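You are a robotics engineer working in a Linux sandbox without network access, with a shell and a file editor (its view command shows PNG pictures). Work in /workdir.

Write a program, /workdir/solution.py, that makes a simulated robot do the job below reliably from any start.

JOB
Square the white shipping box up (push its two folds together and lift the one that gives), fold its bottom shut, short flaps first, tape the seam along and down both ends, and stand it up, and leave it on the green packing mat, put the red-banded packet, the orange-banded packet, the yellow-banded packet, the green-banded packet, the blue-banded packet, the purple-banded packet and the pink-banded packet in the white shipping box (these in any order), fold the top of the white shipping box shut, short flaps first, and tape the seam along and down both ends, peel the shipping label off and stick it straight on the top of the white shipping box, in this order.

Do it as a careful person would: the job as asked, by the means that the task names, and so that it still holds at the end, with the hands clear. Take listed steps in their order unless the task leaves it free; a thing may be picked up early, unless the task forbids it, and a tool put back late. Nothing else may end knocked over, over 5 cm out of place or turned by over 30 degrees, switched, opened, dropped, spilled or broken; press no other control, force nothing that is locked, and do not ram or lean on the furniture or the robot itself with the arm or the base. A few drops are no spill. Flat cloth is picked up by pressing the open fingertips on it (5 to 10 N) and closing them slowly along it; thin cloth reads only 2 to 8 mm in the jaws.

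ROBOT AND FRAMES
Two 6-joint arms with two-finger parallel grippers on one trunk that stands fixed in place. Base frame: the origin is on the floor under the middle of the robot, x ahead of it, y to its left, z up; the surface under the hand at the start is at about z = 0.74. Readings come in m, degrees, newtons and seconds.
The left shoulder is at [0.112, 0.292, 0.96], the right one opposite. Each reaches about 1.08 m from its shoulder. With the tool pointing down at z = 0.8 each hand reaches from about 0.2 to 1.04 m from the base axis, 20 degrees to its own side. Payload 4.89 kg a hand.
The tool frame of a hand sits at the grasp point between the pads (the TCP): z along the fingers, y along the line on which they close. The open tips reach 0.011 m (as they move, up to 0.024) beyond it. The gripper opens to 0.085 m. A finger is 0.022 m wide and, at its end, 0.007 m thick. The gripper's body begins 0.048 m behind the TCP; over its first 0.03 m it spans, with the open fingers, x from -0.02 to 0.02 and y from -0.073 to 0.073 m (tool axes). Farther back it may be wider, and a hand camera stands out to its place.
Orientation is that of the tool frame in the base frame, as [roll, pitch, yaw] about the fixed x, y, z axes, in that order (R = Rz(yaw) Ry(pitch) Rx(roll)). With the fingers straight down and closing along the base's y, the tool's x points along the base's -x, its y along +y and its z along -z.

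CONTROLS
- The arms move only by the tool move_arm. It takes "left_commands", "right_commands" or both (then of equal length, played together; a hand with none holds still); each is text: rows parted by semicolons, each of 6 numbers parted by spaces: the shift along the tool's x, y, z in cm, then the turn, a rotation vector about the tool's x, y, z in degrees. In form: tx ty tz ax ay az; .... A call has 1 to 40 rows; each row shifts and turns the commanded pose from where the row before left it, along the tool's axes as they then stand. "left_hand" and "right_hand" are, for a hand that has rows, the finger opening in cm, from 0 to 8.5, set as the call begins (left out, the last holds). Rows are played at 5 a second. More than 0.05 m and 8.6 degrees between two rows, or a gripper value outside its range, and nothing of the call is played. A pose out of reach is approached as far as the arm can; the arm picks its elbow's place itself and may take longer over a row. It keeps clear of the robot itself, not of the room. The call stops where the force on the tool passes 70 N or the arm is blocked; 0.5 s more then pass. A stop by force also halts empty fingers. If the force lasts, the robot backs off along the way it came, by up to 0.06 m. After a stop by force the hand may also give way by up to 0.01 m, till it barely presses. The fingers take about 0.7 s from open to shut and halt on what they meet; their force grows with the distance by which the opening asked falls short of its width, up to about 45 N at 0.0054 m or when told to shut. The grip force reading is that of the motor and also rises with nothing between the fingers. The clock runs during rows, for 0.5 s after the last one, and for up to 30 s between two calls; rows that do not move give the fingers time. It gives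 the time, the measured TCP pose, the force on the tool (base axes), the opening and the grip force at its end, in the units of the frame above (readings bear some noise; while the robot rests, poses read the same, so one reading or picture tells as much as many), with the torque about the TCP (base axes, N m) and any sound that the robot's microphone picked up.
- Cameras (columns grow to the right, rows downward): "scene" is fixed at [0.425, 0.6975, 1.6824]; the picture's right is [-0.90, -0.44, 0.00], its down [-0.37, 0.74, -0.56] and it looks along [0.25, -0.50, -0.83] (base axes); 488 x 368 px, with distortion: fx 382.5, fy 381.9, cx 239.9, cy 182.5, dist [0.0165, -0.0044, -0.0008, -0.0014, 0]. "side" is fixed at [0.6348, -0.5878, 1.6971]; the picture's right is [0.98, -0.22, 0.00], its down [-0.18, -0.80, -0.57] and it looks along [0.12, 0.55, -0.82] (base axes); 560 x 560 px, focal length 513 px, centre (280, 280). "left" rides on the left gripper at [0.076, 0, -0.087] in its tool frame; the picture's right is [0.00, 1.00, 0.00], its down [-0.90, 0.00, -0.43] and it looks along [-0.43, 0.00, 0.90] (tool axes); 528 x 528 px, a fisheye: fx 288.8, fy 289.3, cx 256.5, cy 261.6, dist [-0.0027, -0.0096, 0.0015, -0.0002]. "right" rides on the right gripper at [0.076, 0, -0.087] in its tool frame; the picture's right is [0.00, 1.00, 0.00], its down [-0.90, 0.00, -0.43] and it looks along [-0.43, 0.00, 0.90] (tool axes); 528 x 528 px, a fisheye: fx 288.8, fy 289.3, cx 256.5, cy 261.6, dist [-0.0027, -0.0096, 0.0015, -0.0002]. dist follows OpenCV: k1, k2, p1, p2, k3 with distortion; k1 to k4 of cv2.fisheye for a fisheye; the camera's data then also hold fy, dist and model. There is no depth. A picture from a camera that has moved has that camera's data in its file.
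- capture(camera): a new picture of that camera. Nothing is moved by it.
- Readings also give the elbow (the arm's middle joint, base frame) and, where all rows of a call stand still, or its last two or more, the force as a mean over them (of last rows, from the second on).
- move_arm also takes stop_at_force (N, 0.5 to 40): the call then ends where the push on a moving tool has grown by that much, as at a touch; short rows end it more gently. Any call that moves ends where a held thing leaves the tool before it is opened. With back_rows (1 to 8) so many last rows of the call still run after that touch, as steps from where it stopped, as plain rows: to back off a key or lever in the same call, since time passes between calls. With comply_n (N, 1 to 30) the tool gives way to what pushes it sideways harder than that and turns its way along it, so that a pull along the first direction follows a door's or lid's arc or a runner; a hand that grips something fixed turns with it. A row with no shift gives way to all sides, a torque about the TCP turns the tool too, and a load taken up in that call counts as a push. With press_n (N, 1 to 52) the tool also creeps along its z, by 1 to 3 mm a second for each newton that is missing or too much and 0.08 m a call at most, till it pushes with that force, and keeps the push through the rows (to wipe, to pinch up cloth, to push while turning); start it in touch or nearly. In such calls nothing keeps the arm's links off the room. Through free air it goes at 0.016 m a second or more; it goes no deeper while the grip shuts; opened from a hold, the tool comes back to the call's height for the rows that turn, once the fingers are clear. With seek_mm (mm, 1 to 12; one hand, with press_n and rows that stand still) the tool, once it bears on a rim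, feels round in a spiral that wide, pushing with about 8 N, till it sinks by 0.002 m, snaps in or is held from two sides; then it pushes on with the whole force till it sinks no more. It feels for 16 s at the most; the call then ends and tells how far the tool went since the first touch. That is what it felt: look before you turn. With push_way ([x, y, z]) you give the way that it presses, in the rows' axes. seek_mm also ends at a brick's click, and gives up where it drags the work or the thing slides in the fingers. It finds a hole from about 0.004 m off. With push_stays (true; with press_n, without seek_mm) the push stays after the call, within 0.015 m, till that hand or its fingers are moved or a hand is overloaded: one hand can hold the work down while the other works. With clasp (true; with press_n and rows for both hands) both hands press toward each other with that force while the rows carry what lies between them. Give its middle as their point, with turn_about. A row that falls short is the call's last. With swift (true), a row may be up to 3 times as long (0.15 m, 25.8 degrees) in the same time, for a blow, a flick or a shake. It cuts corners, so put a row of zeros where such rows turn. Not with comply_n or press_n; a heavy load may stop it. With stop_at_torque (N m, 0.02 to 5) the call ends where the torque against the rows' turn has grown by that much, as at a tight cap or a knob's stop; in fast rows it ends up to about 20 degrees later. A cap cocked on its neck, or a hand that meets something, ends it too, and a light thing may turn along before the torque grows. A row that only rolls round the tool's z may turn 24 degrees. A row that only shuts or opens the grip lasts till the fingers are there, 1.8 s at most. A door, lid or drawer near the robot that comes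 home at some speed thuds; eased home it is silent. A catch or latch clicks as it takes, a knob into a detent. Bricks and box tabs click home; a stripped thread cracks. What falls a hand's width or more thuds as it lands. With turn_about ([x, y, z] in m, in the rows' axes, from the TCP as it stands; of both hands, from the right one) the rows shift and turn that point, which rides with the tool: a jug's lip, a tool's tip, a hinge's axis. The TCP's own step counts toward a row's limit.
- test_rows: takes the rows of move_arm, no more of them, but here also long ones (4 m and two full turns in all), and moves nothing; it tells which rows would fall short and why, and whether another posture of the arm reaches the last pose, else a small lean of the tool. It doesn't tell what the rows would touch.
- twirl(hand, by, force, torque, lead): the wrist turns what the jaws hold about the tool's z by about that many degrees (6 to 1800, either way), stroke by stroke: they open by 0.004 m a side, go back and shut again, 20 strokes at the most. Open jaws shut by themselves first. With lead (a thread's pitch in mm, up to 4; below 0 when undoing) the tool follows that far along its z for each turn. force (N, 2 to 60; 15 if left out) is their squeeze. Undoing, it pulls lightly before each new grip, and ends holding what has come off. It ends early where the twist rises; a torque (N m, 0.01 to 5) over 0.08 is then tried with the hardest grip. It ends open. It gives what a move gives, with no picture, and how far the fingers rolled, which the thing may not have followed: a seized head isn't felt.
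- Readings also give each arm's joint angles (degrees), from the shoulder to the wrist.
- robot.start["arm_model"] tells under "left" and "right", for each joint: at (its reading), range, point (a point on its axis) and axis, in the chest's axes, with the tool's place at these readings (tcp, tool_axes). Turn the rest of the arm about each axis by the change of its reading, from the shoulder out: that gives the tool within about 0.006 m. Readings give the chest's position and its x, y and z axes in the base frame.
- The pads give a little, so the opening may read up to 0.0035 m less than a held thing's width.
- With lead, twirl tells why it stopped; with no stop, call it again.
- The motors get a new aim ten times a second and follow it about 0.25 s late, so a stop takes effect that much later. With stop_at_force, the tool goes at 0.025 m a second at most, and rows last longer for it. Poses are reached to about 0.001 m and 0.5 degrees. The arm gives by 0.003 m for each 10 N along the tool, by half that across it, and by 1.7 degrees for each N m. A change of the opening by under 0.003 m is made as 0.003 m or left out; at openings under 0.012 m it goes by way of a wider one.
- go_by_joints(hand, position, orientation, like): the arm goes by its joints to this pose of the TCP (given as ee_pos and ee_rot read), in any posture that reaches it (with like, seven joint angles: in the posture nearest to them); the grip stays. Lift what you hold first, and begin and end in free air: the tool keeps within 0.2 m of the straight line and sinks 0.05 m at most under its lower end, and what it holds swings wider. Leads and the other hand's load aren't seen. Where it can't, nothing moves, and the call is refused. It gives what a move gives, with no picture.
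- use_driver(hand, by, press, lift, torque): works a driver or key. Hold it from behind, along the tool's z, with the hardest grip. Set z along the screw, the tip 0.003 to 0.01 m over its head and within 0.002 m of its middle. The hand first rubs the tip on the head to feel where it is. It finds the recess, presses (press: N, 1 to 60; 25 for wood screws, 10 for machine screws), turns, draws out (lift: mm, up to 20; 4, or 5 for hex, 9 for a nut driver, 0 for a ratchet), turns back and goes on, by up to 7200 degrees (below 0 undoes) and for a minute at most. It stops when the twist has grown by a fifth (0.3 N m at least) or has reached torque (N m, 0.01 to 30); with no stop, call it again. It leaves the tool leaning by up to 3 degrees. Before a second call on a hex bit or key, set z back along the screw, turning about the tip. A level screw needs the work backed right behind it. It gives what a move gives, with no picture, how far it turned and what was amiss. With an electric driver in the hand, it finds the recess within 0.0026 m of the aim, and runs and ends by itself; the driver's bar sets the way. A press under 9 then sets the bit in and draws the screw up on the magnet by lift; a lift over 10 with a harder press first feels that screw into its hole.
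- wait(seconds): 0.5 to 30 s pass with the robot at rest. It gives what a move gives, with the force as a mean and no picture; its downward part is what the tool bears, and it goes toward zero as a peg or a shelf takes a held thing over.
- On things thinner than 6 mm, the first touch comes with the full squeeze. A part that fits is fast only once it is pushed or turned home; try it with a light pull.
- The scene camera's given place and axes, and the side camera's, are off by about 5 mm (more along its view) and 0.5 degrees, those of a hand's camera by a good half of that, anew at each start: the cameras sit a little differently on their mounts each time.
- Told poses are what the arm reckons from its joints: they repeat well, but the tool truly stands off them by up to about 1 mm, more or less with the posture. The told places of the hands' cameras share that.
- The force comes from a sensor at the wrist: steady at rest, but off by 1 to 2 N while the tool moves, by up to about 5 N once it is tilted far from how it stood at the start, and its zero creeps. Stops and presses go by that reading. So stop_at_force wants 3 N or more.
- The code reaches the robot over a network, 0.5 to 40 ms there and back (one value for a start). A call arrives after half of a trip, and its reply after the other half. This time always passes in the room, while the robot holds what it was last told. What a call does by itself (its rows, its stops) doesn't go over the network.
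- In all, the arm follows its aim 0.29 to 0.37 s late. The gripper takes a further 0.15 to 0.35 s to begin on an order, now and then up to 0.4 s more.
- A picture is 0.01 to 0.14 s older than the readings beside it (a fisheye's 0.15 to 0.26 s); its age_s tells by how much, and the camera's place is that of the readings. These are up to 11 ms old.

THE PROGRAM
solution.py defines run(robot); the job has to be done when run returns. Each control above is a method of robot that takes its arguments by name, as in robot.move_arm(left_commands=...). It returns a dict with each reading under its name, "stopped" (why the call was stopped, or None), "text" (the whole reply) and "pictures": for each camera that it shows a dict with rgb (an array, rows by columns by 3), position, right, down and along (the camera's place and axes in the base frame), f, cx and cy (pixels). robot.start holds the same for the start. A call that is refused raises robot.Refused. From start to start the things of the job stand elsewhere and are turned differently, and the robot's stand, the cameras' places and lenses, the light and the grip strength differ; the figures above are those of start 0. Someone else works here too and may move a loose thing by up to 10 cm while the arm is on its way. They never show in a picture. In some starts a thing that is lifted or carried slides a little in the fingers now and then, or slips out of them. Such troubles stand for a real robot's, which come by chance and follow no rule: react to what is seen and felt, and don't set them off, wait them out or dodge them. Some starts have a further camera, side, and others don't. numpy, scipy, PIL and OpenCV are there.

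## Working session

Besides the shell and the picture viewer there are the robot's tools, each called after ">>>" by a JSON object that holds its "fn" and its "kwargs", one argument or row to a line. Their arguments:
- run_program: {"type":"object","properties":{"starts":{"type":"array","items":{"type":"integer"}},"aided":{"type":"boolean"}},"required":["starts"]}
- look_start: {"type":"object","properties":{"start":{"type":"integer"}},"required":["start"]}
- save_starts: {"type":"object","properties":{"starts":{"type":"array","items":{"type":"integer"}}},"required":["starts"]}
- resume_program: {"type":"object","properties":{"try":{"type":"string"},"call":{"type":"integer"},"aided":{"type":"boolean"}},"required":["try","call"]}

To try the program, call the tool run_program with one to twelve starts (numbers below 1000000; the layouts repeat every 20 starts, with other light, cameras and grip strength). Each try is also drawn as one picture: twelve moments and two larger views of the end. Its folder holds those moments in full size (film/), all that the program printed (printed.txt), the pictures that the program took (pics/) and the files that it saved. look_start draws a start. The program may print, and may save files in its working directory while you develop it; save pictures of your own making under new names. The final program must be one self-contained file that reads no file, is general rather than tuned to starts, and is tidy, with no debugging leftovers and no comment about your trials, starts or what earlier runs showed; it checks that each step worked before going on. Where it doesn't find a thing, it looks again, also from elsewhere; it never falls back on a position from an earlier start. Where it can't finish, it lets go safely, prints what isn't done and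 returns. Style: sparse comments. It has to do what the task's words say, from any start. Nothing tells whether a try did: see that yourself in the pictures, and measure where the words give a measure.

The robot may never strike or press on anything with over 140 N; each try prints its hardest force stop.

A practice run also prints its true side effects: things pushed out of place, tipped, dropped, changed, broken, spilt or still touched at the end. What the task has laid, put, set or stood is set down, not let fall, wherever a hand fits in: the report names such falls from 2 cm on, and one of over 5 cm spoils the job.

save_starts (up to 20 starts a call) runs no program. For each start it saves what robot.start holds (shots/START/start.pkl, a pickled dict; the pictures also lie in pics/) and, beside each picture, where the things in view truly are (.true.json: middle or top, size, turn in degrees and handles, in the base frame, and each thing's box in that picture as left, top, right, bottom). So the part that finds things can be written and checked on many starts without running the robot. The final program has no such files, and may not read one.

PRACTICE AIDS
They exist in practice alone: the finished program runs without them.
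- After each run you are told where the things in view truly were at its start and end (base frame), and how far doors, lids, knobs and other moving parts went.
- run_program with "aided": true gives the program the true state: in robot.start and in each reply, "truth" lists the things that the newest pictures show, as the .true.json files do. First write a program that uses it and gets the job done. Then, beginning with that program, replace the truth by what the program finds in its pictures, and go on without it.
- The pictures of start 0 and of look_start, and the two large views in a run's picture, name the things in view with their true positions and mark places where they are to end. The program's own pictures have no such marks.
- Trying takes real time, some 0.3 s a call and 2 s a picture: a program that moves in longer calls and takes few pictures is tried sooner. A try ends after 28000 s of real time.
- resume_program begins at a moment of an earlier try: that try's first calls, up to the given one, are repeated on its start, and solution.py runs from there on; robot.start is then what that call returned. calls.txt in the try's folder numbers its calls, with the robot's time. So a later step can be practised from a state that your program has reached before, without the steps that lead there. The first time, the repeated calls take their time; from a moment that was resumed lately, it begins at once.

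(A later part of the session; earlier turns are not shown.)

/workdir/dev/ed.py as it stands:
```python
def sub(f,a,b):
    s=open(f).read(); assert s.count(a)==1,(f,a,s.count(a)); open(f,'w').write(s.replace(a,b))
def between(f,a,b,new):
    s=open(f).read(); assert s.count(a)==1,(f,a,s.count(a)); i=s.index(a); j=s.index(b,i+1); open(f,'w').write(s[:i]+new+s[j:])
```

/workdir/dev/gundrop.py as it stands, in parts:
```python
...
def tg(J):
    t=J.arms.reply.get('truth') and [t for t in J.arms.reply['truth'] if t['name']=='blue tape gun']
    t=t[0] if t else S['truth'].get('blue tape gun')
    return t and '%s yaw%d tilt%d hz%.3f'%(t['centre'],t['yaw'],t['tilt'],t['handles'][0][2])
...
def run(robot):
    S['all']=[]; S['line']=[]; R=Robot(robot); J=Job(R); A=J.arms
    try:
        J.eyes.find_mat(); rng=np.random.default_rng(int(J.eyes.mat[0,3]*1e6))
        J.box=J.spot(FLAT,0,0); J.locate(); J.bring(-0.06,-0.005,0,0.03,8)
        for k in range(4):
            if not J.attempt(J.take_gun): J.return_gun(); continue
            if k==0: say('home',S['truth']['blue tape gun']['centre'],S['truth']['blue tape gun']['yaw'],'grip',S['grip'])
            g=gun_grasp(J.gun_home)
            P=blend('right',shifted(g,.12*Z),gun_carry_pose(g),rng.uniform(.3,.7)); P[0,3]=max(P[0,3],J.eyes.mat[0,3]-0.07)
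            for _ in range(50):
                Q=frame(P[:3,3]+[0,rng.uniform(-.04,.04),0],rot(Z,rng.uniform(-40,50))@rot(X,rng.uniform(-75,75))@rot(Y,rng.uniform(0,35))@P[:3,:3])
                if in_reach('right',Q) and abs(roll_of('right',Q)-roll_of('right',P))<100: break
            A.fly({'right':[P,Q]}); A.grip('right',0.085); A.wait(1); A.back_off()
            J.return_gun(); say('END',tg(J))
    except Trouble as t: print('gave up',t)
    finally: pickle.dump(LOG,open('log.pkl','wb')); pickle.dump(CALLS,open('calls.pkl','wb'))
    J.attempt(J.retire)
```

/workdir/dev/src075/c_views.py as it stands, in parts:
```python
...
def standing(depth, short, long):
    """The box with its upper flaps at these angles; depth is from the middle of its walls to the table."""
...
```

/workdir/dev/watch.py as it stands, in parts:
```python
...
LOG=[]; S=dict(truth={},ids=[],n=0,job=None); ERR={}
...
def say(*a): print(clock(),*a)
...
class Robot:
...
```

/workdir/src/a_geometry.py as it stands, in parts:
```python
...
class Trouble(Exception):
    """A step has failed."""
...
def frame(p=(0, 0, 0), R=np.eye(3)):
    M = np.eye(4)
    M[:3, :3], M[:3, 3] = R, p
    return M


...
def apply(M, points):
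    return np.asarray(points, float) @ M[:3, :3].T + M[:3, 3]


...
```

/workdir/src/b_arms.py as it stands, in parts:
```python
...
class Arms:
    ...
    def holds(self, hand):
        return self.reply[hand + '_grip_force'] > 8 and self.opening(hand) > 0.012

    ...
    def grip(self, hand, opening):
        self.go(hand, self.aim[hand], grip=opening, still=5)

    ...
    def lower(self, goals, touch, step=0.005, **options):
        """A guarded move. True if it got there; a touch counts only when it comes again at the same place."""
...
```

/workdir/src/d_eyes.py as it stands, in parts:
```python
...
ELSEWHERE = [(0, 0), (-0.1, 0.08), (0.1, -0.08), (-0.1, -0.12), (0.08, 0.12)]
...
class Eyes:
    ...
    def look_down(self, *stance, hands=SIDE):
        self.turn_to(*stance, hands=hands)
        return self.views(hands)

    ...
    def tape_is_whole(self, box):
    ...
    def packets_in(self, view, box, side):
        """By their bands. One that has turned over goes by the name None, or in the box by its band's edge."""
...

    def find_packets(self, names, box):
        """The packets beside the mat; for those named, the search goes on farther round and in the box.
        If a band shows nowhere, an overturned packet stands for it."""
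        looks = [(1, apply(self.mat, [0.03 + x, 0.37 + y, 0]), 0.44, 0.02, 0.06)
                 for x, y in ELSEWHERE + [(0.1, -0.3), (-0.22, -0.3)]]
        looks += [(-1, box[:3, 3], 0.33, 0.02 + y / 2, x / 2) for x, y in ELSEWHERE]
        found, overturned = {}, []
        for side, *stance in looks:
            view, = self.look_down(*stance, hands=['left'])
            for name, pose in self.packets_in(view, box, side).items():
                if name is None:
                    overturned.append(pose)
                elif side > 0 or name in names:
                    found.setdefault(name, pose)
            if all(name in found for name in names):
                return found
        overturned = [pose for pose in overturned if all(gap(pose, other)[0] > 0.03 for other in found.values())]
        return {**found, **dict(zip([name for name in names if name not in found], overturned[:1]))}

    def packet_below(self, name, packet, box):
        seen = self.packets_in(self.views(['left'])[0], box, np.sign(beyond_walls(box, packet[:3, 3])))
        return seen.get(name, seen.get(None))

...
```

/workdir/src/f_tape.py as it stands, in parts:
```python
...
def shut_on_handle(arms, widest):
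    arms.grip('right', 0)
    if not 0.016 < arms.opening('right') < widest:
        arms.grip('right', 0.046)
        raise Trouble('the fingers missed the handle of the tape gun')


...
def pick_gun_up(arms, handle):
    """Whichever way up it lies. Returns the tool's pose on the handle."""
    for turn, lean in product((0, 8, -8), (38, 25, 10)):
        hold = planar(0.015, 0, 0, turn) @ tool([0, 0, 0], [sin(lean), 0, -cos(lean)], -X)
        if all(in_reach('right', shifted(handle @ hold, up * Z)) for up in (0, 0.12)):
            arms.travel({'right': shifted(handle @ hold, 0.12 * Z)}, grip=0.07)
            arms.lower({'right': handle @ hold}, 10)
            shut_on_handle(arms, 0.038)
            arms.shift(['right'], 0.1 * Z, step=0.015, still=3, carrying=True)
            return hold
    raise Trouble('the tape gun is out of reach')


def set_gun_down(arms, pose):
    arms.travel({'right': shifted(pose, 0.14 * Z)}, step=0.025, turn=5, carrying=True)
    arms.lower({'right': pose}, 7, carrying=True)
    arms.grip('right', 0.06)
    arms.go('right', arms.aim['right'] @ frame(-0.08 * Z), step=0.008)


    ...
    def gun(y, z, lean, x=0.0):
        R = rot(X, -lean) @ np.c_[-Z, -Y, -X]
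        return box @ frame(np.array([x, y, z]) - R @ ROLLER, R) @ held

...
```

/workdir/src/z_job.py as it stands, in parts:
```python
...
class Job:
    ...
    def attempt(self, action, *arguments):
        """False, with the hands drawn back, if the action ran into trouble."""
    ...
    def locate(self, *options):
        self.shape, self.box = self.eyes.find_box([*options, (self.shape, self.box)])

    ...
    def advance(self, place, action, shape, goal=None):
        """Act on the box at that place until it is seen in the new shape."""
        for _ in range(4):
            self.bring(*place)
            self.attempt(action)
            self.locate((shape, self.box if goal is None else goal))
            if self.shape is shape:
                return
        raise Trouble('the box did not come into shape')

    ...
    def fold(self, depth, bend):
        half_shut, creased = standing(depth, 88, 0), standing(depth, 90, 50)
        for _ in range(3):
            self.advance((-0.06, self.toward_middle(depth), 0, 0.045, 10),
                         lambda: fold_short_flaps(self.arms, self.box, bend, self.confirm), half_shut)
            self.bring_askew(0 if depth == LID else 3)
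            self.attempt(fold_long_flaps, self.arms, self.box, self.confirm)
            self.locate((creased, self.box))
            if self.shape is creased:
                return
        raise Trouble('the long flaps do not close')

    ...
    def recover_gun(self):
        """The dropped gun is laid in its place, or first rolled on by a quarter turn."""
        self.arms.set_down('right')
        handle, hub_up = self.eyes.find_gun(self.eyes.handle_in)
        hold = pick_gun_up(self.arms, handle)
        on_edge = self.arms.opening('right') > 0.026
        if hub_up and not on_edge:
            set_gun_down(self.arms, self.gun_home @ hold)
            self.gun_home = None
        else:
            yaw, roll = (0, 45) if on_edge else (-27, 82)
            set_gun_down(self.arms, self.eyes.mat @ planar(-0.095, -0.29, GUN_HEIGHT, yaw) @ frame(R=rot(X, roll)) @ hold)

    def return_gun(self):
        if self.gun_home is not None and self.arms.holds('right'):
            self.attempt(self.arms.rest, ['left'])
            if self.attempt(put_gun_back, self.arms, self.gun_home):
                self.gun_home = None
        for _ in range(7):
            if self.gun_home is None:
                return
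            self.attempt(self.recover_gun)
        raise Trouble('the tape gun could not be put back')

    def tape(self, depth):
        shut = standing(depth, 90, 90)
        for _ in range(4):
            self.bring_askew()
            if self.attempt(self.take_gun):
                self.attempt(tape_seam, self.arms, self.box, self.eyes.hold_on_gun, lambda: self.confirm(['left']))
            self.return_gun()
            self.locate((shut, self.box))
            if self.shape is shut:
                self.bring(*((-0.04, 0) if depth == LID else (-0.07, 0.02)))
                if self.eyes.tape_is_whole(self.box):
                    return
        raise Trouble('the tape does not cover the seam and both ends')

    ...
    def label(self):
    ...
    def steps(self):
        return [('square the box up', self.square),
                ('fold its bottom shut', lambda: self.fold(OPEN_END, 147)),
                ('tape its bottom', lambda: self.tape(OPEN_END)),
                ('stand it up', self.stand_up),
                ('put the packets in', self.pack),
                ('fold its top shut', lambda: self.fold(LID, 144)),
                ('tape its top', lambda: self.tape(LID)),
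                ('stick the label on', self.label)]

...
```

>>> {"fn": "run_program", "kwargs": {
  "starts": [600,601,606],
  "aided": true
}}

```text
start 600: the program ran to its end; ended at 196 s after 113 calls; force stops 0; side effects: pc gun on the floor; picture: runs/077_start600/film.png
truly, at the start (base frame, m): white shipping box middle [0.74, 0.135, 0.742], turned -90.0 degrees; green packing mat top [0.748, 0.05, 0.74], turned 90.0 degrees; red-banded packet middle [0.609, 0.363, 0.75], turned -157.0 degrees; white shipping box inside top [0.695, 0.135, 0.828], turned -90.0 degrees; orange-banded packet middle [0.72, 0.345, 0.75], turned -92.0 degrees; yellow-banded packet middle [0.846, 0.328, 0.75], turned 8.0 degrees; green-banded packet middle [0.919, 0.456, 0.75], turned 60.0 degrees; blue-banded packet middle [0.605, 0.477, 0.75], turned -121.0 degrees; purple-banded packet middle [0.745, 0.571, 0.75], turned -177.0 degrees; pink-banded packet middle [0.802, 0.459, 0.75], turned -40.0 degrees; shipping label middle [0.798, -0.415, 0.815], turned -90.0 degrees; white shipping box back bottom flap middle [0.646, -0.035, 0.752], turned to 0.0 degrees (shut 90.0, open 0.0); white shipping box right bottom flap middle [0.65, -0.08, 0.745], turned to -0.0 degrees (shut 90.0, open 0.0); white shipping box front bottom flap middle [0.646, 0.135, 0.742], turned to 0.0 degrees (shut 90.0, open 0.0); white shipping box back wall middle [0.74, -0.035, 0.752], turned to 178.0 degrees (shut 90.0, open 0.0); white shipping box left bottom flap middle [0.65, 0.18, 0.749], turned to 0.0 degrees (shut 90.0, open 0.0)
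truly, at the end (base frame, m): white shipping box middle [0.701, 0.152, 0.742], turned -89.0 degrees; green packing mat top [0.748, 0.05, 0.74], turned 90.0 degrees; red-banded packet middle [0.609, 0.363, 0.75], turned -157.0 degrees; white shipping box inside top [0.656, 0.151, 0.828], turned -89.0 degrees; orange-banded packet middle [0.72, 0.345, 0.75], turned -92.0 degrees; yellow-banded packet middle [0.846, 0.328, 0.75], turned 8.0 degrees; green-banded packet middle [0.919, 0.456, 0.75], turned 60.0 degrees; blue-banded packet middle [0.605, 0.477, 0.75], turned -121.0 degrees; purple-banded packet middle [0.745, 0.571, 0.75], turned -177.0 degrees; pink-banded packet middle [0.802, 0.459, 0.75], turned -40.0 degrees; shipping label middle [0.798, -0.415, 0.815], turned -90.0 degrees; white shipping box left bottom flap middle [0.61, 0.196, 0.748], turned to 0.2 degrees (shut 90.0, open 0.0)
truly, parts that move: white shipping box back bottom flap turns from 90 (shut) to 0 (open) degrees: 0 at the start, 0 to 0.4 on the way, 0.4 at the end; white shipping box right bottom flap turns from 90 (shut) to 0 (open) degrees: -0 at the start, -0 to -0 on the way, -0 at the end; white shipping box front bottom flap turns from 90 (shut) to 0 (open) degrees: 0 at the start, 0 to 0 on the way, 0 at the end; white shipping box back wall turns from 90 (shut) to 0 (open) degrees: 178 at the start, 178 to 178 on the way, 178 at the end; white shipping box left bottom flap turns from 90 (shut) to 0 (open) degrees: 0 at the start, 0 to 0.2 on the way, 0.2 at the end; white shipping box left wall turns from 90 (shut) to 0 (open) degrees: 2 at the start, 2 to 2 on the way, 2 at the end; white shipping box right wall turns from 90 (shut) to 0 (open) degrees: 2 at the start, 2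 to 2 on the way, 2 at the end; white shipping box back top flap turns from 90 (shut) to 0 (open) degrees: 0 at the start, 0 to 0.1 on the way, 0.1 at the end
58 OFF hold [ 0.3  0.2 -6.8] pic [10]
61 home [0.762, -0.255, 0.769] 10.0 grip 43
65 heard thud, thud call 33
Setback: the tape gun is nowhere to be seen
93   (call 46)
Setback: the tape gun is nowhere to be seen
110   (call 57)
Setback: the tape gun is nowhere to be seen
126   (call 68)
Setback: the tape gun is nowhere to be seen
143   (call 79)
Setback: the tape gun is nowhere to be seen
159   (call 90)
Setback: the tape gun is nowhere to be seen
176   (call 101)
Setback: the tape gun is nowhere to be seen
192   (call 112)
gave up the tape gun could not be put back

start 601: the program ran to its end; ended at 524 s after 181 calls; force stops 0; side effects: none; picture: runs/077_start601/film.png
truly, at the start (base frame, m): white shipping box middle [0.629, 0.098, 0.742], turned -75.0 degrees; green packing mat top [0.698, 0.05, 0.74], turned 90.0 degrees; red-banded packet middle [0.637, 0.345, 0.75], turned -121.0 degrees; white shipping box inside top [0.586, 0.086, 0.828], turned -75.0 degrees; orange-banded packet middle [0.543, 0.415, 0.75], turned -85.0 degrees; yellow-banded packet middle [0.906, 0.51, 0.75], turned 75.0 degrees; green-banded packet middle [0.774, 0.362, 0.75], turned -143.0 degrees; blue-banded packet middle [0.577, 0.577, 0.75], turned -75.0 degrees; purple-banded packet middle [0.679, 0.48, 0.75], turned -113.0 degrees; pink-banded packet middle [0.771, 0.507, 0.75], turned -96.0 degrees; shipping label middle [0.692, -0.428, 0.815], turned -106.0 degrees; white shipping box back wall middle [0.674, -0.066, 0.752], turned to 178.0 degrees (shut 90.0, open 0.0); white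 shipping box back bottom flap middle [0.583, -0.091, 0.752], turned to 0.0 degrees (shut 90.0, open 0.0); white shipping box back top flap middle [0.764, -0.041, 0.752], turned to 0.0 degrees (shut 90.0, open 0.0); white shipping box front bottom flap middle [0.539, 0.073, 0.742], turned to 0.0 degrees (shut 90.0, open 0.0); white shipping box left wall middle [0.617, 0.142, 0.749], turned to 2.0 degrees (shut 90.0, open 0.0)
truly, at the end (base frame, m): white shipping box middle [0.589, 0.128, 0.742], turned -84.0 degrees; green packing mat top [0.698, 0.05, 0.74], turned 90.0 degrees; red-banded packet middle [0.637, 0.345, 0.75], turned -121.0 degrees; white shipping box inside top [0.545, 0.124, 0.828], turned -84.0 degrees; orange-banded packet middle [0.543, 0.415, 0.75], turned -85.0 degrees; yellow-banded packet middle [0.906, 0.51, 0.75], turned 75.0 degrees; green-banded packet middle [0.774, 0.362, 0.75], turned -143.0 degrees; blue-banded packet middle [0.577, 0.577, 0.75], turned -75.0 degrees; purple-banded packet middle [0.679, 0.48, 0.75], turned -113.0 degrees; pink-banded packet middle [0.771, 0.507, 0.75], turned -96.0 degrees; shipping label middle [0.692, -0.428, 0.815], turned -106.0 degrees; label feeder middle [0.714, -0.435, 0.777], turned -106.0 degrees; white shipping box left bottom flap middle [0.495, 0.164, 0.748], turned to 0.3 degrees (shut 90.0, open 0.0); white shipping box left wall middle [0.585, 0.173, 0.749], turned to 2.0 degrees (shut 90.0, open 0.0); blue tape gun middle [0.704, -0.25, 0.769], turned -12.0 degrees
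truly, parts that move: white shipping box back wall turns from 90 (shut) to 0 (open) degrees: 178 at the start, 178 to 178 on the way, 178 at the end; white shipping box back bottom flap turns from 90 (shut) to 0 (open) degrees: 0 at the start, 0 to 0.4 on the way, 0.4 at the end; white shipping box back top flap turns from 90 (shut) to 0 (open) degrees: 0 at the start, -0.4 to 0.2 on the way, 0.1 at the end; white shipping box front bottom flap turns from 90 (shut) to 0 (open) degrees: 0 at the start, 0 to 0 on the way, -0 at the end; white shipping box left wall turns from 90 (shut) to 0 (open) degrees: 2 at the start, 2 to 2 on the way, 2 at the end; white shipping box left top flap turns from 90 (shut) to 0 (open) degrees: 0 at the start, 0 to 0 on the way, 0 at the end; white shipping box front top flap turns from 90 (shut) to 0 (open) degrees: 0 at the start, 0 to 0 on the way, 0 at the end; white shipping box left bottom flap turns from 90 (shut) to 0 (open) degrees: 0 at the start, -0.1 to 0.3 on the way, 0.3 at the end
62 home [0.72, -0.251, 0.769] -8.0 grip 34
64 heard thud call 36
74  lies [0.679, -0.298, 0.769] yaw-15 tilt0 hz0.769 err [-5. -2.  0.] pic 13
92    w22 [0.679, -0.296, 0.864] yaw-15 tilt5 hz0.872
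108 END [0.714, -0.25, 0.769] yaw-8 tilt0 hz0.769
144 heard thud, thud call 64
151  lies [0.708, -0.197, 0.769] yaw-17 tilt180 hz0.769 err [-1. -1.  0.] pic 18
168    w22 [0.715, -0.197, 0.847] yaw-17 tilt169 hz0.866
180 ['right_joint angles: [-10.7, 64.4, 0.0, 126.7, 272.9, 54.8, 80.5]', 'right hand out of reach, approached as far as the arm can: row 17 (row 17: joint 4 at its end (1 is at the shoulder); short by 0.006 m and 1.0 degrees)']
Setback: a pose is out of reach
181   (call 74)
192  lies [0.741, -0.296, 0.827] yaw-18 tilt90 hz0.908 err [ -2. -17. 139.] pic 19
Setback: the fingers missed the handle of the tape gun
211   (call 85)
217  lies [0.708, -0.258, 0.791] yaw-18 tilt90 hz0.777 err [-7. -0.  8.] pic 20
234    w36 [0.707, -0.256, 0.891] yaw-17 tilt90 hz0.877
258  lies [0.685, -0.28, 0.769] yaw-24 tilt0 hz0.769 err [-5. -2.  0.] pic 21
275    w22 [0.687, -0.279, 0.865] yaw-24 tilt4 hz0.871
291 END [0.712, -0.251, 0.769] yaw-9 tilt0 hz0.769
319 heard thud call 119
330  lies [0.506, -0.246, 0.767] yaw46 tilt174 hz0.758 err [  4.   6. -11.] pic 25
345    w22 [0.506, -0.246, 0.865] yaw49 tilt176 hz0.858
374  lies [0.645, -0.284, 0.789] yaw-18 tilt90 hz0.772 err [-7.  4.  3.] pic 26
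391    w34 [0.644, -0.286, 0.888] yaw-18 tilt90 hz0.872
416  lies [0.687, -0.271, 0.769] yaw-28 tilt0 hz0.769 err [-6. -2.  0.] pic 27
433    w22 [0.689, -0.27, 0.865] yaw-28 tilt5 hz0.872
449 END [0.707, -0.25, 0.769] yaw-10 tilt0 hz0.769
477 heard thud call 167
486  lies [0.613, -0.278, 0.769] yaw-10 tilt0 hz0.769 err [-4. -2.  0.] pic 31
503    w22 [0.614, -0.277, 0.864] yaw-10 tilt5 hz0.872
519 END [0.704, -0.25, 0.769] yaw-12 tilt0 hz0.769

start 606: the program ran to its end; ended at 209 s after 115 calls; force stops 0; side effects: pc gun on the floor; picture: runs/077_start606/film.png
truly, at the start (base frame, m): white shipping box middle [0.784, -0.014, 0.742], turned -73.0 degrees; green packing mat top [0.798, -0.05, 0.74], turned 90.0 degrees; red-banded packet middle [0.654, 0.363, 0.75], turned 94.0 degrees; white shipping box inside top [0.742, -0.027, 0.828], turned -73.0 degrees; orange-banded packet middle [0.691, 0.241, 0.75], turned 177.0 degrees; yellow-banded packet middle [0.849, 0.279, 0.75], turned -82.0 degrees; green-banded packet middle [0.937, 0.265, 0.75], turned 126.0 degrees; blue-banded packet middle [0.723, 0.417, 0.75], turned -90.0 degrees; purple-banded packet middle [0.831, 0.464, 0.75], turned -1.0 degrees; pink-banded packet middle [0.967, 0.389, 0.75], turned 95.0 degrees; shipping label middle [0.864, -0.536, 0.815], turned -119.0 degrees; white shipping box left bottom flap middle [0.685, 0.003, 0.749], turned to 0.0 degrees (shut 90.0, open 0.0); white shipping box front bottom flap middle [0.695, -0.041, 0.742], turned to 0.0 degrees (shut 90.0, open 0.0); white shipping box back bottom flap middle [0.743, -0.204, 0.752], turned to 0.0 degrees (shut 90.0, open 0.0); white shipping box left wall middle [0.772, 0.029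, 0.749], turned to 2.0 degrees (shut 90.0, open 0.0); white shipping box right bottom flap middle [0.76, -0.246, 0.745], turned to -0.0 degrees (shut 90.0, open 0.0)
truly, at the end (base frame, m): green packing mat top [0.798, -0.05, 0.74], turned 90.0 degrees; red-banded packet middle [0.654, 0.363, 0.75], turned 94.0 degrees; white shipping box inside top [0.703, 0.05, 0.829], turned -91.0 degrees; orange-banded packet middle [0.691, 0.241, 0.75], turned 177.0 degrees; yellow-banded packet middle [0.849, 0.279, 0.75], turned -82.0 degrees; green-banded packet middle [0.937, 0.265, 0.75], turned 126.0 degrees; blue-banded packet middle [0.723, 0.417, 0.75], turned -90.0 degrees; purple-banded packet middle [0.831, 0.464, 0.75], turned -1.0 degrees; pink-banded packet middle [0.967, 0.389, 0.75], turned 95.0 degrees; shipping label middle [0.864, -0.536, 0.815], turned -119.0 degrees
truly, parts that move: white shipping box left bottom flap turns from 90 (shut) to 0 (open) degrees: 0 at the start, 0 to 0 on the way, 0 at the end; white shipping box front bottom flap turns from 90 (shut) to 0 (open) degrees: 0 at the start, 0 to 0.6 on the way, 0.6 at the end; white shipping box back bottom flap turns from 90 (shut) to 0 (open) degrees: 0 at the start, -0.8 to 0 on the way, -0.8 at the end; white shipping box left wall turns from 90 (shut) to 0 (open) degrees: 2 at the start, 2 to 2 on the way, 2 at the end; white shipping box right bottom flap turns from 90 (shut) to 0 (open) degrees: -0 at the start, -0 to 0.9 on the way, 0.9 at the end; white shipping box back wall turns from 90 (shut) to 0 (open) degrees: 178 at the start, 178 to 178 on the way, 178 at the end; white shipping box left top flap turns from 90 (shut) to 0 (open) degrees: 0 at the start, 0 to 0 on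 the way, 0 at the end; white shipping box back top flap turns from 90 (shut) to 0 (open) degrees: 0 at the start, 0 to 0.3 on the way, 0.3 at the end
68 home [0.913, -0.347, 0.769] 2.0 grip 43
72 heard thud, thud, thud call 34
Setback: the tape gun is nowhere to be seen
103   (call 48)
Setback: the tape gun is nowhere to be seen
120   (call 59)
Setback: the tape gun is nowhere to be seen
137   (call 70)
Setback: the tape gun is nowhere to be seen
153   (call 81)
Setback: the tape gun is nowhere to be seen
170   (call 92)
Setback: the tape gun is nowhere to be seen
187   (call 103)
Setback: the tape gun is nowhere to be seen
204   (call 114)
gave up the tape gun could not be put back
```

```bash
cd /workdir
python3 - <<'E'
import sys; sys.path.insert(0,'dev')
from ed import *
sub('src/f_tape.py','''step=0.025, turn=5, carrying=True)
    arms.lower({'right': pose}, 7, carrying=True)
    arms.grip('right', 0.06)
    arms.go('right', arms.aim['right'] @ frame(-0.08 * Z), step=0.008)''','''step=0.025, turn=5, carrying=True, slack=0.04)
    arms.lower({'right': pose}, 7, carrying=True, slack=0.04)
    arms.grip('right', 0.06)
    arms.go('right', arms.aim['right'] @ frame(-0.08 * Z), step=0.008, slack=0.04)''')
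sub('src/z_job.py','(-27, 82)','(-27, 80)')
sub('src/f_tape.py','shut_on_handle(arms, 0.038)','shut_on_handle(arms, 0.042)')
sub('dev/gundrop.py','J.eyes.mat[0,3]-0.07','J.eyes.mat[0,3]-0.02')
sub('dev/gundrop.py','rng.uniform(0,35)','rng.uniform(-10,20)')
sub('dev/gundrop.py','rng.uniform(-75,75)','rng.choice([-1,1])*rng.uniform(40,80)')
sub('dev/gundrop.py','range(4)','range(3)')
between('src/z_job.py','    def return_gun','    def tape(','''    def return_gun(self, insist=True):
        """Unless insisted on, a gun that is beyond recovery doesn't hold up the other steps."""
        if self.gun_home is not None and self.arms.holds('right'):
            self.attempt(self.arms.rest, ['left'])
            if self.attempt(put_gun_back, self.arms, self.gun_home):
                self.gun_home = None
        for _ in range(6):
            if self.gun_home is not None:
                self.attempt(self.recover_gun)
        if self.gun_home is not None and (insist or self.arms.holds('right')):
            raise Trouble('the tape gun could not be put back')

''')
sub('src/z_job.py','            self.return_gun()\n','            self.return_gun(insist=False)\n')
sub('src/z_job.py',"""('stick the label on', self.label)]""","""('stick the label on', self.label),
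                ('have the tape gun back in its place', self.return_gun)]""")
# leftovers
between('src/d_eyes.py','    def find_packets','    def packet_below','''    def find_packets(self, names, box):
        """The packets beside the mat; for those named, the search goes on farther round and in the box."""
        looks = [(1, apply(self.mat, [0.03 + x, 0.37 + y, 0]), 0.44, 0.02, 0.06)
                 for x, y in ELSEWHERE + [(0.1, -0.3), (-0.22, -0.3)]]
        looks += [(-1, box[:3, 3], 0.33, 0.02 + y / 2, x / 2) for x, y in ELSEWHERE]
        found, overturned = {}, []
        for side, *stance in looks:
            view, = self.look_down(*stance, hands=['left'])
            for name, pose in self.packets_in(view, box, side).items():
                if name is None:
                    overturned.append(pose)
                elif side > 0 or name in names:
                    found.setdefault(name, pose)
            if all(name in found for name in names):
                return found
        overturned = [pose for pose in overturned if all(gap(pose, other)[0] > 0.03 for other in found.values())]
        return {**found, **dict(zip([name for name in names if name not in found], overturned[:1]))}

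''')
E
cat > dev/gunresume.py <<'E'
"""Goes on with the top tape from the moment after a logged drop of the gun."""
import gundrop,watch,job,logs
from gundrop import *
def run(robot):
    name=open('/workdir/dev/from.txt').read().strip()
    S['all']=[]; S['line']=[]; R=Robot(robot); J=Job(R); L=logs.log(name)
    J.eyes.white=logs.Off(name).white; J.eyes.mat=L[-1]['mat']
    J.shape,J.box=[e for e in L if e['kind']=='find_box'][-1]['result']
    J.gun_home=[e for e in L if e['kind']=='gun_below' and e['result'] is not None][-1]['result']
    try:
        J.return_gun(False); say('END',tg(J),J.gun_home[:3,3]); J.locate((standing(LID,90,90),J.box))
        if not J.eyes.tape_is_whole(J.box) and '506' in name: J.tape(LID)
        J.label()
    except Trouble as t: print('gave up',t)
    finally: pickle.dump(LOG,open('log.pkl','wb')); pickle.dump(CALLS,open('calls.pkl','wb')); print(S['line'])
    J.attempt(J.retire)
E
tail -12 runs/075_start510/printed.txt | cut -c1-900
```

```text
88 OFF box [ 1.   8.4 -0.2] pic [10, 11]
237 OFF hold [ 5.7  0.9 -3. ] pic [30]
549 heard thud call 227
622 heard thud call 265
676 packets missing {'purple'}
856 OFF packet [-146.3   53.3   76.2] red pic [94]
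1280 label share 0.927
1390 label on True (array([36.,  1., 53.]), np.float64(1.0), 0, [0.845, 0.847])
square@0[bw=178] fold@54[bbf=50 fbf=51] tape@89[sag-0] stand@176[] put@200[red(-11,283,0) DROP@84; pur(52,377,-72) DROP@195; red(65,423,-34) tilt160 w46 ok; pur(-10,-54,86) tilt160 w46 ok] fold@399[btf=51 ftf=50] tape@434[sag0; noreach] stick@520[]
grip 34 t 1397 calls 580 box[4 8 1] gun[4 5 0] hold[6 1 3] packet[146  53  76] label[0 3 1]
```

>>> {"fn": "run_program", "kwargs": {
  "starts": [603,606,608,610,617],
  "aided": true
}}

```text
start 603: the program ran to its end; ended at 183 s after 103 calls; force stops 0; side effects: pc gun on the floor; picture: runs/078_start603/film.png
truly, at the start (base frame, m): white shipping box middle [0.693, 0.085, 0.742], turned -88.0 degrees; green packing mat top [0.698, 0.0, 0.74], turned 90.0 degrees; red-banded packet middle [0.615, 0.313, 0.75], turned 3.0 degrees; white shipping box inside top [0.648, 0.083, 0.828], turned -88.0 degrees; orange-banded packet middle [0.768, 0.288, 0.75], turned -59.0 degrees; yellow-banded packet middle [0.709, 0.507, 0.75], turned 179.0 degrees; green-banded packet middle [0.94, 0.316, 0.75], turned 66.0 degrees; blue-banded packet middle [0.587, 0.409, 0.75], turned 74.0 degrees; purple-banded packet middle [0.726, 0.41, 0.75], turned -83.0 degrees; pink-banded packet middle [0.907, 0.486, 0.75], turned -132.0 degrees; shipping label middle [0.855, -0.45, 0.815], turned -89.0 degrees; white shipping box back bottom flap middle [0.606, -0.089, 0.752], turned to 0.0 degrees (shut 90.0, open 0.0); white shipping box right bottom flap middle [0.611, -0.134, 0.745], turned to -0.0 degrees (shut 90.0, open 0.0); white shipping box back wall middle [0.699, -0.085, 0.752], turned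 to 178.0 degrees (shut 90.0, open 0.0); white shipping box front bottom flap middle [0.599, 0.081, 0.742], turned to 0.0 degrees (shut 90.0, open 0.0); white shipping box back top flap middle [0.793, -0.082, 0.752], turned to 0.0 degrees (shut 90.0, open 0.0)
truly, at the end (base frame, m): white shipping box middle [0.641, 0.081, 0.742], turned -90.0 degrees; green packing mat top [0.698, 0.0, 0.74], turned 90.0 degrees; red-banded packet middle [0.615, 0.313, 0.75], turned 3.0 degrees; white shipping box inside top [0.596, 0.08, 0.829], turned -90.0 degrees; orange-banded packet middle [0.768, 0.288, 0.75], turned -59.0 degrees; yellow-banded packet middle [0.709, 0.507, 0.75], turned 179.0 degrees; green-banded packet middle [0.94, 0.316, 0.75], turned 66.0 degrees; blue-banded packet middle [0.587, 0.409, 0.75], turned 74.0 degrees; purple-banded packet middle [0.726, 0.41, 0.75], turned -83.0 degrees; pink-banded packet middle [0.907, 0.486, 0.75], turned -132.0 degrees; shipping label middle [0.855, -0.45, 0.815], turned -89.0 degrees
truly, parts that move: white shipping box back bottom flap turns from 90 (shut) to 0 (open) degrees: 0 at the start, 0 to 0 on the way, 0 at the end; white shipping box right bottom flap turns from 90 (shut) to 0 (open) degrees: -0 at the start, -0 to -0 on the way, -0 at the end; white shipping box back wall turns from 90 (shut) to 0 (open) degrees: 178 at the start, 178 to 178 on the way, 178 at the end; white shipping box front bottom flap turns from 90 (shut) to 0 (open) degrees: 0 at the start, 0 to 0 on the way, 0 at the end; white shipping box back top flap turns from 90 (shut) to 0 (open) degrees: 0 at the start, 0 to 0 on the way, 0 at the end; white shipping box left wall turns from 90 (shut) to 0 (open) degrees: 2 at the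 start, 2 to 2 on the way, 2 at the end; white shipping box left top flap turns from 90 (shut) to 0 (open) degrees: 0 at the start, 0 to 0 on the way, 0 at the end; white shipping box left bottom flap turns from 90 (shut) to 0 (open) degrees: 0 at the start, 0 to 0 on the way, 0 at the end
59 OFF hold [ 1.1 -0.2 -5.1] pic [10]
63 home [0.693, -0.29, 0.769] 5.0 grip 36
66 heard thud, thud call 34
Setback: the tape gun is nowhere to be seen
95   (call 47)
Setback: the tape gun is nowhere to be seen
111   (call 58)
Setback: the tape gun is nowhere to be seen
128   (call 69)
Setback: the tape gun is nowhere to be seen
145   (call 80)
Setback: the tape gun is nowhere to be seen
161   (call 91)
Setback: the tape gun is nowhere to be seen
178   (call 102)
gave up the tape gun could not be put back

start 606: the program ran to its end; ended at 188 s after 103 calls; force stops 0; side effects: pc gun on the floor; picture: runs/078_start606/film.png
truly, at the start (base frame, m): white shipping box middle [0.784, -0.014, 0.742], turned -73.0 degrees; green packing mat top [0.798, -0.05, 0.74], turned 90.0 degrees; red-banded packet middle [0.654, 0.363, 0.75], turned 94.0 degrees; white shipping box inside top [0.742, -0.027, 0.828], turned -73.0 degrees; orange-banded packet middle [0.691, 0.241, 0.75], turned 177.0 degrees; yellow-banded packet middle [0.849, 0.279, 0.75], turned -82.0 degrees; green-banded packet middle [0.937, 0.265, 0.75], turned 126.0 degrees; blue-banded packet middle [0.723, 0.417, 0.75], turned -90.0 degrees; purple-banded packet middle [0.831, 0.464, 0.75], turned -1.0 degrees; pink-banded packet middle [0.967, 0.389, 0.75], turned 95.0 degrees; shipping label middle [0.864, -0.536, 0.815], turned -119.0 degrees; white shipping box left bottom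 flap middle [0.685, 0.003, 0.749], turned to 0.0 degrees (shut 90.0, open 0.0); white shipping box front bottom flap middle [0.695, -0.041, 0.742], turned to 0.0 degrees (shut 90.0, open 0.0); white shipping box back bottom flap middle [0.743, -0.204, 0.752], turned to 0.0 degrees (shut 90.0, open 0.0); white shipping box left wall middle [0.772, 0.029, 0.749], turned to 2.0 degrees (shut 90.0, open 0.0); white shipping box right bottom flap middle [0.76, -0.246, 0.745], turned to -0.0 degrees (shut 90.0, open 0.0)
truly, at the end (base frame, m): green packing mat top [0.798, -0.05, 0.74], turned 90.0 degrees; red-banded packet middle [0.654, 0.363, 0.75], turned 94.0 degrees; white shipping box inside top [0.699, 0.024, 0.828], turned -88.0 degrees; orange-banded packet middle [0.691, 0.241, 0.75], turned 177.0 degrees; yellow-banded packet middle [0.849, 0.279, 0.75], turned -82.0 degrees; green-banded packet middle [0.937, 0.265, 0.75], turned 126.0 degrees; blue-banded packet middle [0.723, 0.417, 0.75], turned -90.0 degrees; purple-banded packet middle [0.831, 0.464, 0.75], turned -1.0 degrees; pink-banded packet middle [0.967, 0.389, 0.75], turned 95.0 degrees; shipping label middle [0.864, -0.536, 0.815], turned -119.0 degrees
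truly, parts that move: white shipping box left bottom flap turns from 90 (shut) to 0 (open) degrees: 0 at the start, 0 to 0 on the way, 0 at the end; white shipping box front bottom flap turns from 90 (shut) to 0 (open) degrees: 0 at the start, 0 to 0.5 on the way, 0.5 at the end; white shipping box back bottom flap turns from 90 (shut) to 0 (open) degrees: 0 at the start, 0 to 0.4 on the way, 0.4 at the end; white shipping box left wall turns from 90 (shut) to 0 (open) degrees: 2 at the start, 2 to 2 on the way, 2 at the end; white shipping box right bottom flap turns from 90 (shut) to 0 (open) degrees: -0 at the start, -0.1 to -0 on the way, -0.1 at the end; white shipping box back wall turns from 90 (shut) to 0 (open) degrees: 178 at the start, 178 to 178 on the way, 178 at the end; white shipping box left top flap turns from 90 (shut) to 0 (open) degrees: 0 at the start, 0 to 0 on the way, 0 at the end; white shipping box back top flap turns from 90 (shut) to 0 (open) degrees: 0 at the start, -0.1 to 0 on the way, -0.1 at the end
65 home [0.913, -0.347, 0.769] 2.0 grip 43
70 heard thud, thud call 33
Setback: the tape gun is nowhere to be seen
101   (call 47)
Setback: the tape gun is nowhere to be seen
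118   (call 58)
Setback: the tape gun is nowhere to be seen
134   (call 69)
Setback: the tape gun is nowhere to be seen
150   (call 80)
Setback: the tape gun is nowhere to be seen
167   (call 91)
Setback: the tape gun is nowhere to be seen
184   (call 102)
gave up the tape gun could not be put back

start 608: the program ran to its end; ended at 527 s after 200 calls; force stops 0; side effects: pc gun on the floor; picture: runs/078_start608/film.png
truly, at the start (base frame, m): white shipping box middle [0.675, -0.026, 0.742], turned -88.0 degrees; green packing mat top [0.698, -0.1, 0.74], turned 90.0 degrees; red-banded packet middle [0.592, 0.195, 0.75], turned -87.0 degrees; white shipping box inside top [0.63, -0.027, 0.828], turned -88.0 degrees; orange-banded packet middle [0.712, 0.182, 0.75], turned 105.0 degrees; yellow-banded packet middle [0.827, 0.169, 0.75], turned 32.0 degrees; green-banded packet middle [0.904, 0.288, 0.75], turned 121.0 degrees; blue-banded packet middle [0.601, 0.379, 0.75], turned -35.0 degrees; purple-banded packet middle [0.784, 0.335, 0.75], turned 53.0 degrees; pink-banded packet middle [0.523, 0.208, 0.75], turned -91.0 degrees; shipping label middle [0.629, -0.594, 0.815], turned -89.0 degrees; white shipping box back bottom flap middle [0.587, -0.199, 0.752], turned to 0.0 degrees (shut 90.0, open 0.0); white shipping box back wall middle [0.681, -0.196, 0.752], turned to 178.0 degrees (shut 90.0, open 0.0); white shipping box front bottom flap middle [0.581, -0.029, 0.742], turned to 0.0 degrees (shut 90.0, open 0.0); white shipping box left bottom flap middle [0.584, 0.016, 0.749], turned to 0.0 degrees (shut 90.0, open 0.0); white shipping box left wall middle [0.673, 0.019, 0.749], turned to 2.0 degrees (shut 90.0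, open 0.0)
truly, at the end (base frame, m): white shipping box middle [0.632, 0.01, 0.742], turned -91.0 degrees; green packing mat top [0.698, -0.1, 0.74], turned 90.0 degrees; red-banded packet middle [0.592, 0.195, 0.75], turned -87.0 degrees; white shipping box inside top [0.588, 0.01, 0.828], turned -91.0 degrees; orange-banded packet middle [0.713, 0.19, 0.75], turned 104.0 degrees; yellow-banded packet middle [0.827, 0.169, 0.75], turned 32.0 degrees; green-banded packet middle [0.904, 0.288, 0.75], turned 121.0 degrees; blue-banded packet middle [0.601, 0.379, 0.75], turned -35.0 degrees; purple-banded packet middle [0.784, 0.335, 0.75], turned 53.0 degrees; pink-banded packet middle [0.523, 0.208, 0.75], turned -91.0 degrees; shipping label middle [0.629, -0.594, 0.815], turned -89.0 degrees; label feeder middle [0.652, -0.593, 0.777], turned -89.0 degrees; white shipping box back bottom flap middle [0.536, -0.159, 0.752], turned to 0.0 degrees (shut 90.0, open 0.0)
truly, parts that move: white shipping box back bottom flap turns from 90 (shut) to 0 (open) degrees: 0 at the start, 0 to 0 on the way, 0 at the end; white shipping box back wall turns from 90 (shut) to 0 (open) degrees: 178 at the start, 178 to 178 on the way, 178 at the end; white shipping box front bottom flap turns from 90 (shut) to 0 (open) degrees: 0 at the start, 0 to 0 on the way, 0 at the end; white shipping box left bottom flap turns from 90 (shut) to 0 (open) degrees: 0 at the start, 0 to 0 on the way, 0 at the end; white shipping box left wall turns from 90 (shut) to 0 (open) degrees: 2 at the start, 2 to 2 on the way, 2 at the end; white shipping box back top flap turns from 90 (shut) to 0 (open) degrees: 0 at the start, 0 to 0.1 on the way, 0.1 at the end; white shipping box right top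 flap turns from 90 (shut) to 0 (open) degrees: -0 at the start, -0 to -0 on the way, -0 at the end; white shipping box left top flap turns from 90 (shut) to 0 (open) degrees: 0 at the start, 0 to 0 on the way, 0 at the end
60 OFF hold [-0.2 -0.7 -5.5] pic [10]
63 home [0.726, -0.412, 0.769] 4.0 grip 40
66 heard thud call 33
86  lies [0.634, -0.34, 0.767] yaw-2 tilt176 hz0.760 err [ 5.  2. -9.] pic 12
102    w22 [0.634, -0.34, 0.867] yaw-1 tilt176 hz0.860
129  lies [0.656, -0.426, 0.789] yaw-31 tilt90 hz0.772 err [-5.  8.  3.] pic 13
146    w34 [0.654, -0.431, 0.889] yaw-28 tilt90 hz0.872
171  lies [0.684, -0.422, 0.769] yaw-28 tilt0 hz0.769 err [-2.  2.  0.] pic 14
188    w22 [0.683, -0.425, 0.866] yaw-28 tilt3 hz0.871
205 END [0.725, -0.412, 0.769] yaw4 tilt0 hz0.769
253  lies [0.697, -0.406, 0.767] yaw32 tilt175 hz0.761 err [ 6.  1. -8.] pic 18
269    w22 [0.696, -0.406, 0.867] yaw33 tilt177 hz0.862
296  lies [0.647, -0.429, 0.789] yaw-32 tilt90 hz0.772 err [-6.  9.  3.] pic 19
314    w34 [0.644, -0.436, 0.889] yaw-31 tilt90 hz0.872
339  lies [0.68, -0.43, 0.769] yaw-26 tilt0 hz0.769 err [-2.  3.  0.] pic 20
357    w22 [0.679, -0.433, 0.865] yaw-26 tilt4 hz0.871
373 END [0.729, -0.411, 0.769] yaw4 tilt0 hz0.769
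407 heard thud call 130
Setback: the tape gun is nowhere to be seen
438   (call 144)
Setback: the tape gun is nowhere to be seen
455   (call 155)
Setback: the tape gun is nowhere to be seen
472   (call 166)
Setback: the tape gun is nowhere to be seen
489   (call 177)
Setback: the tape gun is nowhere to be seen
506   (call 188)
Setback: the tape gun is nowhere to be seen
522   (call 199)
gave up the tape gun could not be put back

start 610: the program ran to its end; ended at 179 s after 102 calls; force stops 0; side effects: none; picture: runs/078_start610/film.png
truly, at the start (base frame, m): white shipping box middle [0.619, 0.081, 0.742], turned -70.0 degrees; green packing mat top [0.697, 0.0, 0.74], turned 90.0 degrees; red-banded packet middle [0.638, 0.314, 0.75], turned 2.0 degrees; white shipping box inside top [0.577, 0.065, 0.828], turned -70.0 degrees; orange-banded packet middle [0.939, 0.329, 0.75], turned 51.0 degrees; yellow-banded packet middle [0.753, 0.287, 0.75], turned -86.0 degrees; green-banded packet middle [0.844, 0.26, 0.75], turned -79.0 degrees; blue-banded packet middle [0.589, 0.41, 0.75], turned -60.0 degrees; purple-banded packet middle [0.709, 0.407, 0.75], turned -71.0 degrees; pink-banded packet middle [0.833, 0.377, 0.75], turned -90.0 degrees; shipping label middle [0.728, -0.49, 0.815], turned -82.0 degrees; white shipping box right bottom flap middle [0.608, -0.152, 0.745], turned to -0.0 degrees (shut 90.0, open 0.0); white shipping box back bottom flap middle [0.589, -0.111, 0.752], turned to 0.0 degrees (shut 90.0, open 0.0); white shipping box right wall middle [0.693, -0.122, 0.745], turned to 2.0 degrees (shut 90.0, open 0.0); white shipping box back wall middle [0.677, -0.079, 0.752], turned to 178.0 degrees (shut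 90.0, open 0.0); white shipping box right top flap middle [0.777, -0.09, 0.745], turned to -0.0 degrees (shut 90.0, open 0.0)
truly, at the end (base frame, m): white shipping box middle [0.639, 0.083, 0.742], turned -87.0 degrees; green packing mat top [0.697, 0.0, 0.74], turned 90.0 degrees; red-banded packet middle [0.638, 0.314, 0.75], turned 2.0 degrees; white shipping box inside top [0.594, 0.08, 0.828], turned -87.0 degrees; orange-banded packet middle [0.939, 0.329, 0.75], turned 51.0 degrees; yellow-banded packet middle [0.753, 0.287, 0.75], turned -86.0 degrees; green-banded packet middle [0.844, 0.26, 0.75], turned -79.0 degrees; blue-banded packet middle [0.589, 0.41, 0.75], turned -60.0 degrees; purple-banded packet middle [0.709, 0.407, 0.75], turned -71.0 degrees; pink-banded packet middle [0.833, 0.377, 0.75], turned -90.0 degrees; shipping label middle [0.728, -0.49, 0.815], turned -82.0 degrees; label feeder middle [0.751, -0.487, 0.777], turned -82.0 degrees
truly, parts that move: white shipping box right bottom flap turns from 90 (shut) to 0 (open) degrees: -0 at the start, -0 to -0 on the way, 0 at the end; white shipping box back bottom flap turns from 90 (shut) to 0 (open) degrees: 0 at the start, 0 to 0.2 on the way, 0.2 at the end; white shipping box right wall turns from 90 (shut) to 0 (open) degrees: 2 at the start, 2 to 2 on the way, 2 at the end; white shipping box back wall turns from 90 (shut) to 0 (open) degrees: 178 at the start, 178 to 178 on the way, 178 at the end; white shipping box right top flap turns from 90 (shut) to 0 (open) degrees: -0 at the start, -0 to -0 on the way, -0 at the end; white shipping box left top flap turns from 90 (shut) to 0 (open) degrees: 0 at the start, 0 to 0 on the way, 0 at the end; white shipping box front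 top flap turns from 90 (shut) to 0 (open) degrees: 0 at the start, 0 to 0 on the way, 0 at the end; white shipping box back top flap turns from 90 (shut) to 0 (open) degrees: 0 at the start, 0 to 0.4 on the way, 0.4 at the end
45 OFF gun [6.8 1.3 0. ] pic [9]
58 home [0.781, -0.3, 0.769] -11.0 grip 23
86  lies [0.861, -0.086, 0.767] yaw-92 tilt176 hz0.761 err [ 3.  4. -8.] pic 15
Setback: the tape gun is out of reach
88   (call 46)
103  lies [0.861, -0.086, 0.767] yaw-92 tilt176 hz0.761 err [ 4.  2. -8.] pic 20
Setback: the tape gun is out of reach
106   (call 57)
120  lies [0.861, -0.086, 0.767] yaw-92 tilt176 hz0.761 err [ 3.  3. -8.] pic 25
Setback: the tape gun is out of reach
123   (call 68)
137  lies [0.861, -0.086, 0.767] yaw-92 tilt176 hz0.761 err [ 3.  2. -8.] pic 30
Setback: the tape gun is out of reach
140   (call 79)
154  lies [0.861, -0.086, 0.767] yaw-92 tilt176 hz0.761 err [ 4.  1. -8.] pic 35
Setback: the tape gun is out of reach
157   (call 90)
171  lies [0.861, -0.086, 0.767] yaw-92 tilt176 hz0.761 err [ 3.  3. -8.] pic 40
Setback: the tape gun is out of reach
174   (call 101)
gave up the tape gun could not be put back

start 617: the program ran to its end; ended at 166 s after 92 calls; force stops 0; side effects: pc gun on the floor; picture: runs/078_start617/film.png
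truly, at the start (base frame, m): white shipping box middle [0.674, -0.003, 0.742], turned -86.0 degrees; green packing mat top [0.748, -0.1, 0.74], turned 90.0 degrees; red-banded packet middle [0.92, 0.196, 0.75], turned 160.0 degrees; white shipping box inside top [0.63, -0.007, 0.828], turned -86.0 degrees; orange-banded packet middle [0.705, 0.194, 0.75], turned 140.0 degrees; yellow-banded packet middle [0.805, 0.199, 0.75], turned -92.0 degrees; green-banded packet middle [0.938, 0.305, 0.75], turned -147.0 degrees; blue-banded packet middle [0.656, 0.305, 0.75], turned 94.0 degrees; purple-banded packet middle [0.743, 0.35, 0.75], turned 95.0 degrees; pink-banded packet middle [0.834, 0.357, 0.75], turned -95.0 degrees; shipping label middle [0.821, -0.577, 0.815], turned -126.0 degrees; white shipping box back bottom flap middle [0.593, -0.18, 0.752], turned to 0.0 degrees (shut 90.0, open 0.0); white shipping box right bottom flap middle [0.601, -0.225, 0.745], turned to -0.0 degrees (shut 90.0, open 0.0); white shipping box back wall middle [0.687, -0.173, 0.752], turned to 178.0 degrees (shut 90.0, open 0.0); white shipping box right wall middle [0.69, -0.218, 0.745], turned to 2.0 degrees (shut 90.0, open 0.0); white shipping box front bottom flap middle [0.58, -0.011, 0.742], turned to 0.0 degrees (shut 90.0, open 0.0)
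truly, at the end (base frame, m): white shipping box middle [0.673, -0.001, 0.742], turned -85.0 degrees; green packing mat top [0.748, -0.1, 0.74], turned 90.0 degrees; red-banded packet middle [0.92, 0.196, 0.75], turned 160.0 degrees; white shipping box inside top [0.629, -0.005, 0.828], turned -85.0 degrees; orange-banded packet middle [0.705, 0.194, 0.75], turned 140.0 degrees; yellow-banded packet middle [0.805, 0.199, 0.75], turned -92.0 degrees; green-banded packet middle [0.938, 0.305, 0.75], turned -147.0 degrees; blue-banded packet middle [0.656, 0.305, 0.75], turned 94.0 degrees; purple-banded packet middle [0.743, 0.35, 0.75], turned 95.0 degrees; pink-banded packet middle [0.834, 0.357, 0.75], turned -95.0 degrees; shipping label middle [0.821, -0.577, 0.815], turned -126.0 degrees; white shipping box right bottom flap middle [0.603, -0.223, 0.745], turned to -0.1 degrees (shut 90.0, open 0.0); white shipping box back bottom flap middle [0.595, -0.179, 0.751], turned to 0.4 degrees (shut 90.0, open 0.0)
truly, parts that move: white shipping box back bottom flap turns from 90 (shut) to 0 (open) degrees: 0 at the start, 0 to 0.4 on the way, 0.4 at the end; white shipping box right bottom flap turns from 90 (shut) to 0 (open) degrees: -0 at the start, -0.1 to -0 on the way, -0.1 at the end; white shipping box back wall turns from 90 (shut) to 0 (open) degrees: 178 at the start, 178 to 178 on the way, 178 at the end; white shipping box right wall turns from 90 (shut) to 0 (open) degrees: 2 at the start, 2 to 2 on the way, 2 at the end; white shipping box front bottom flap turns from 90 (shut) to 0 (open) degrees: 0 at the start, 0 to 0 on the way, 0 at the end; white shipping box back top flap turns from 90 (shut) to 0 (open) degrees: 0 at the start, 0 to 0 on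 the way, 0 at the end; white shipping box left wall turns from 90 (shut) to 0 (open) degrees: 2 at the start, 2 to 2 on the way, 2 at the end; white shipping box left top flap turns from 90 (shut) to 0 (open) degrees: 0 at the start, 0 to 0 on the way, 0 at the end
42 home [0.727, -0.403, 0.769] -3.0 grip 40
46 heard thud, thud, thud call 23
Setback: the tape gun is nowhere to be seen
76   (call 36)
Setback: the tape gun is nowhere to be seen
93   (call 47)
Setback: the tape gun is nowhere to be seen
110   (call 58)
Setback: the tape gun is nowhere to be seen
127   (call 69)
Setback: the tape gun is nowhere to be seen
144   (call 80)
Setback: the tape gun is nowhere to be seen
161   (call 91)
gave up the tape gun could not be put back
```

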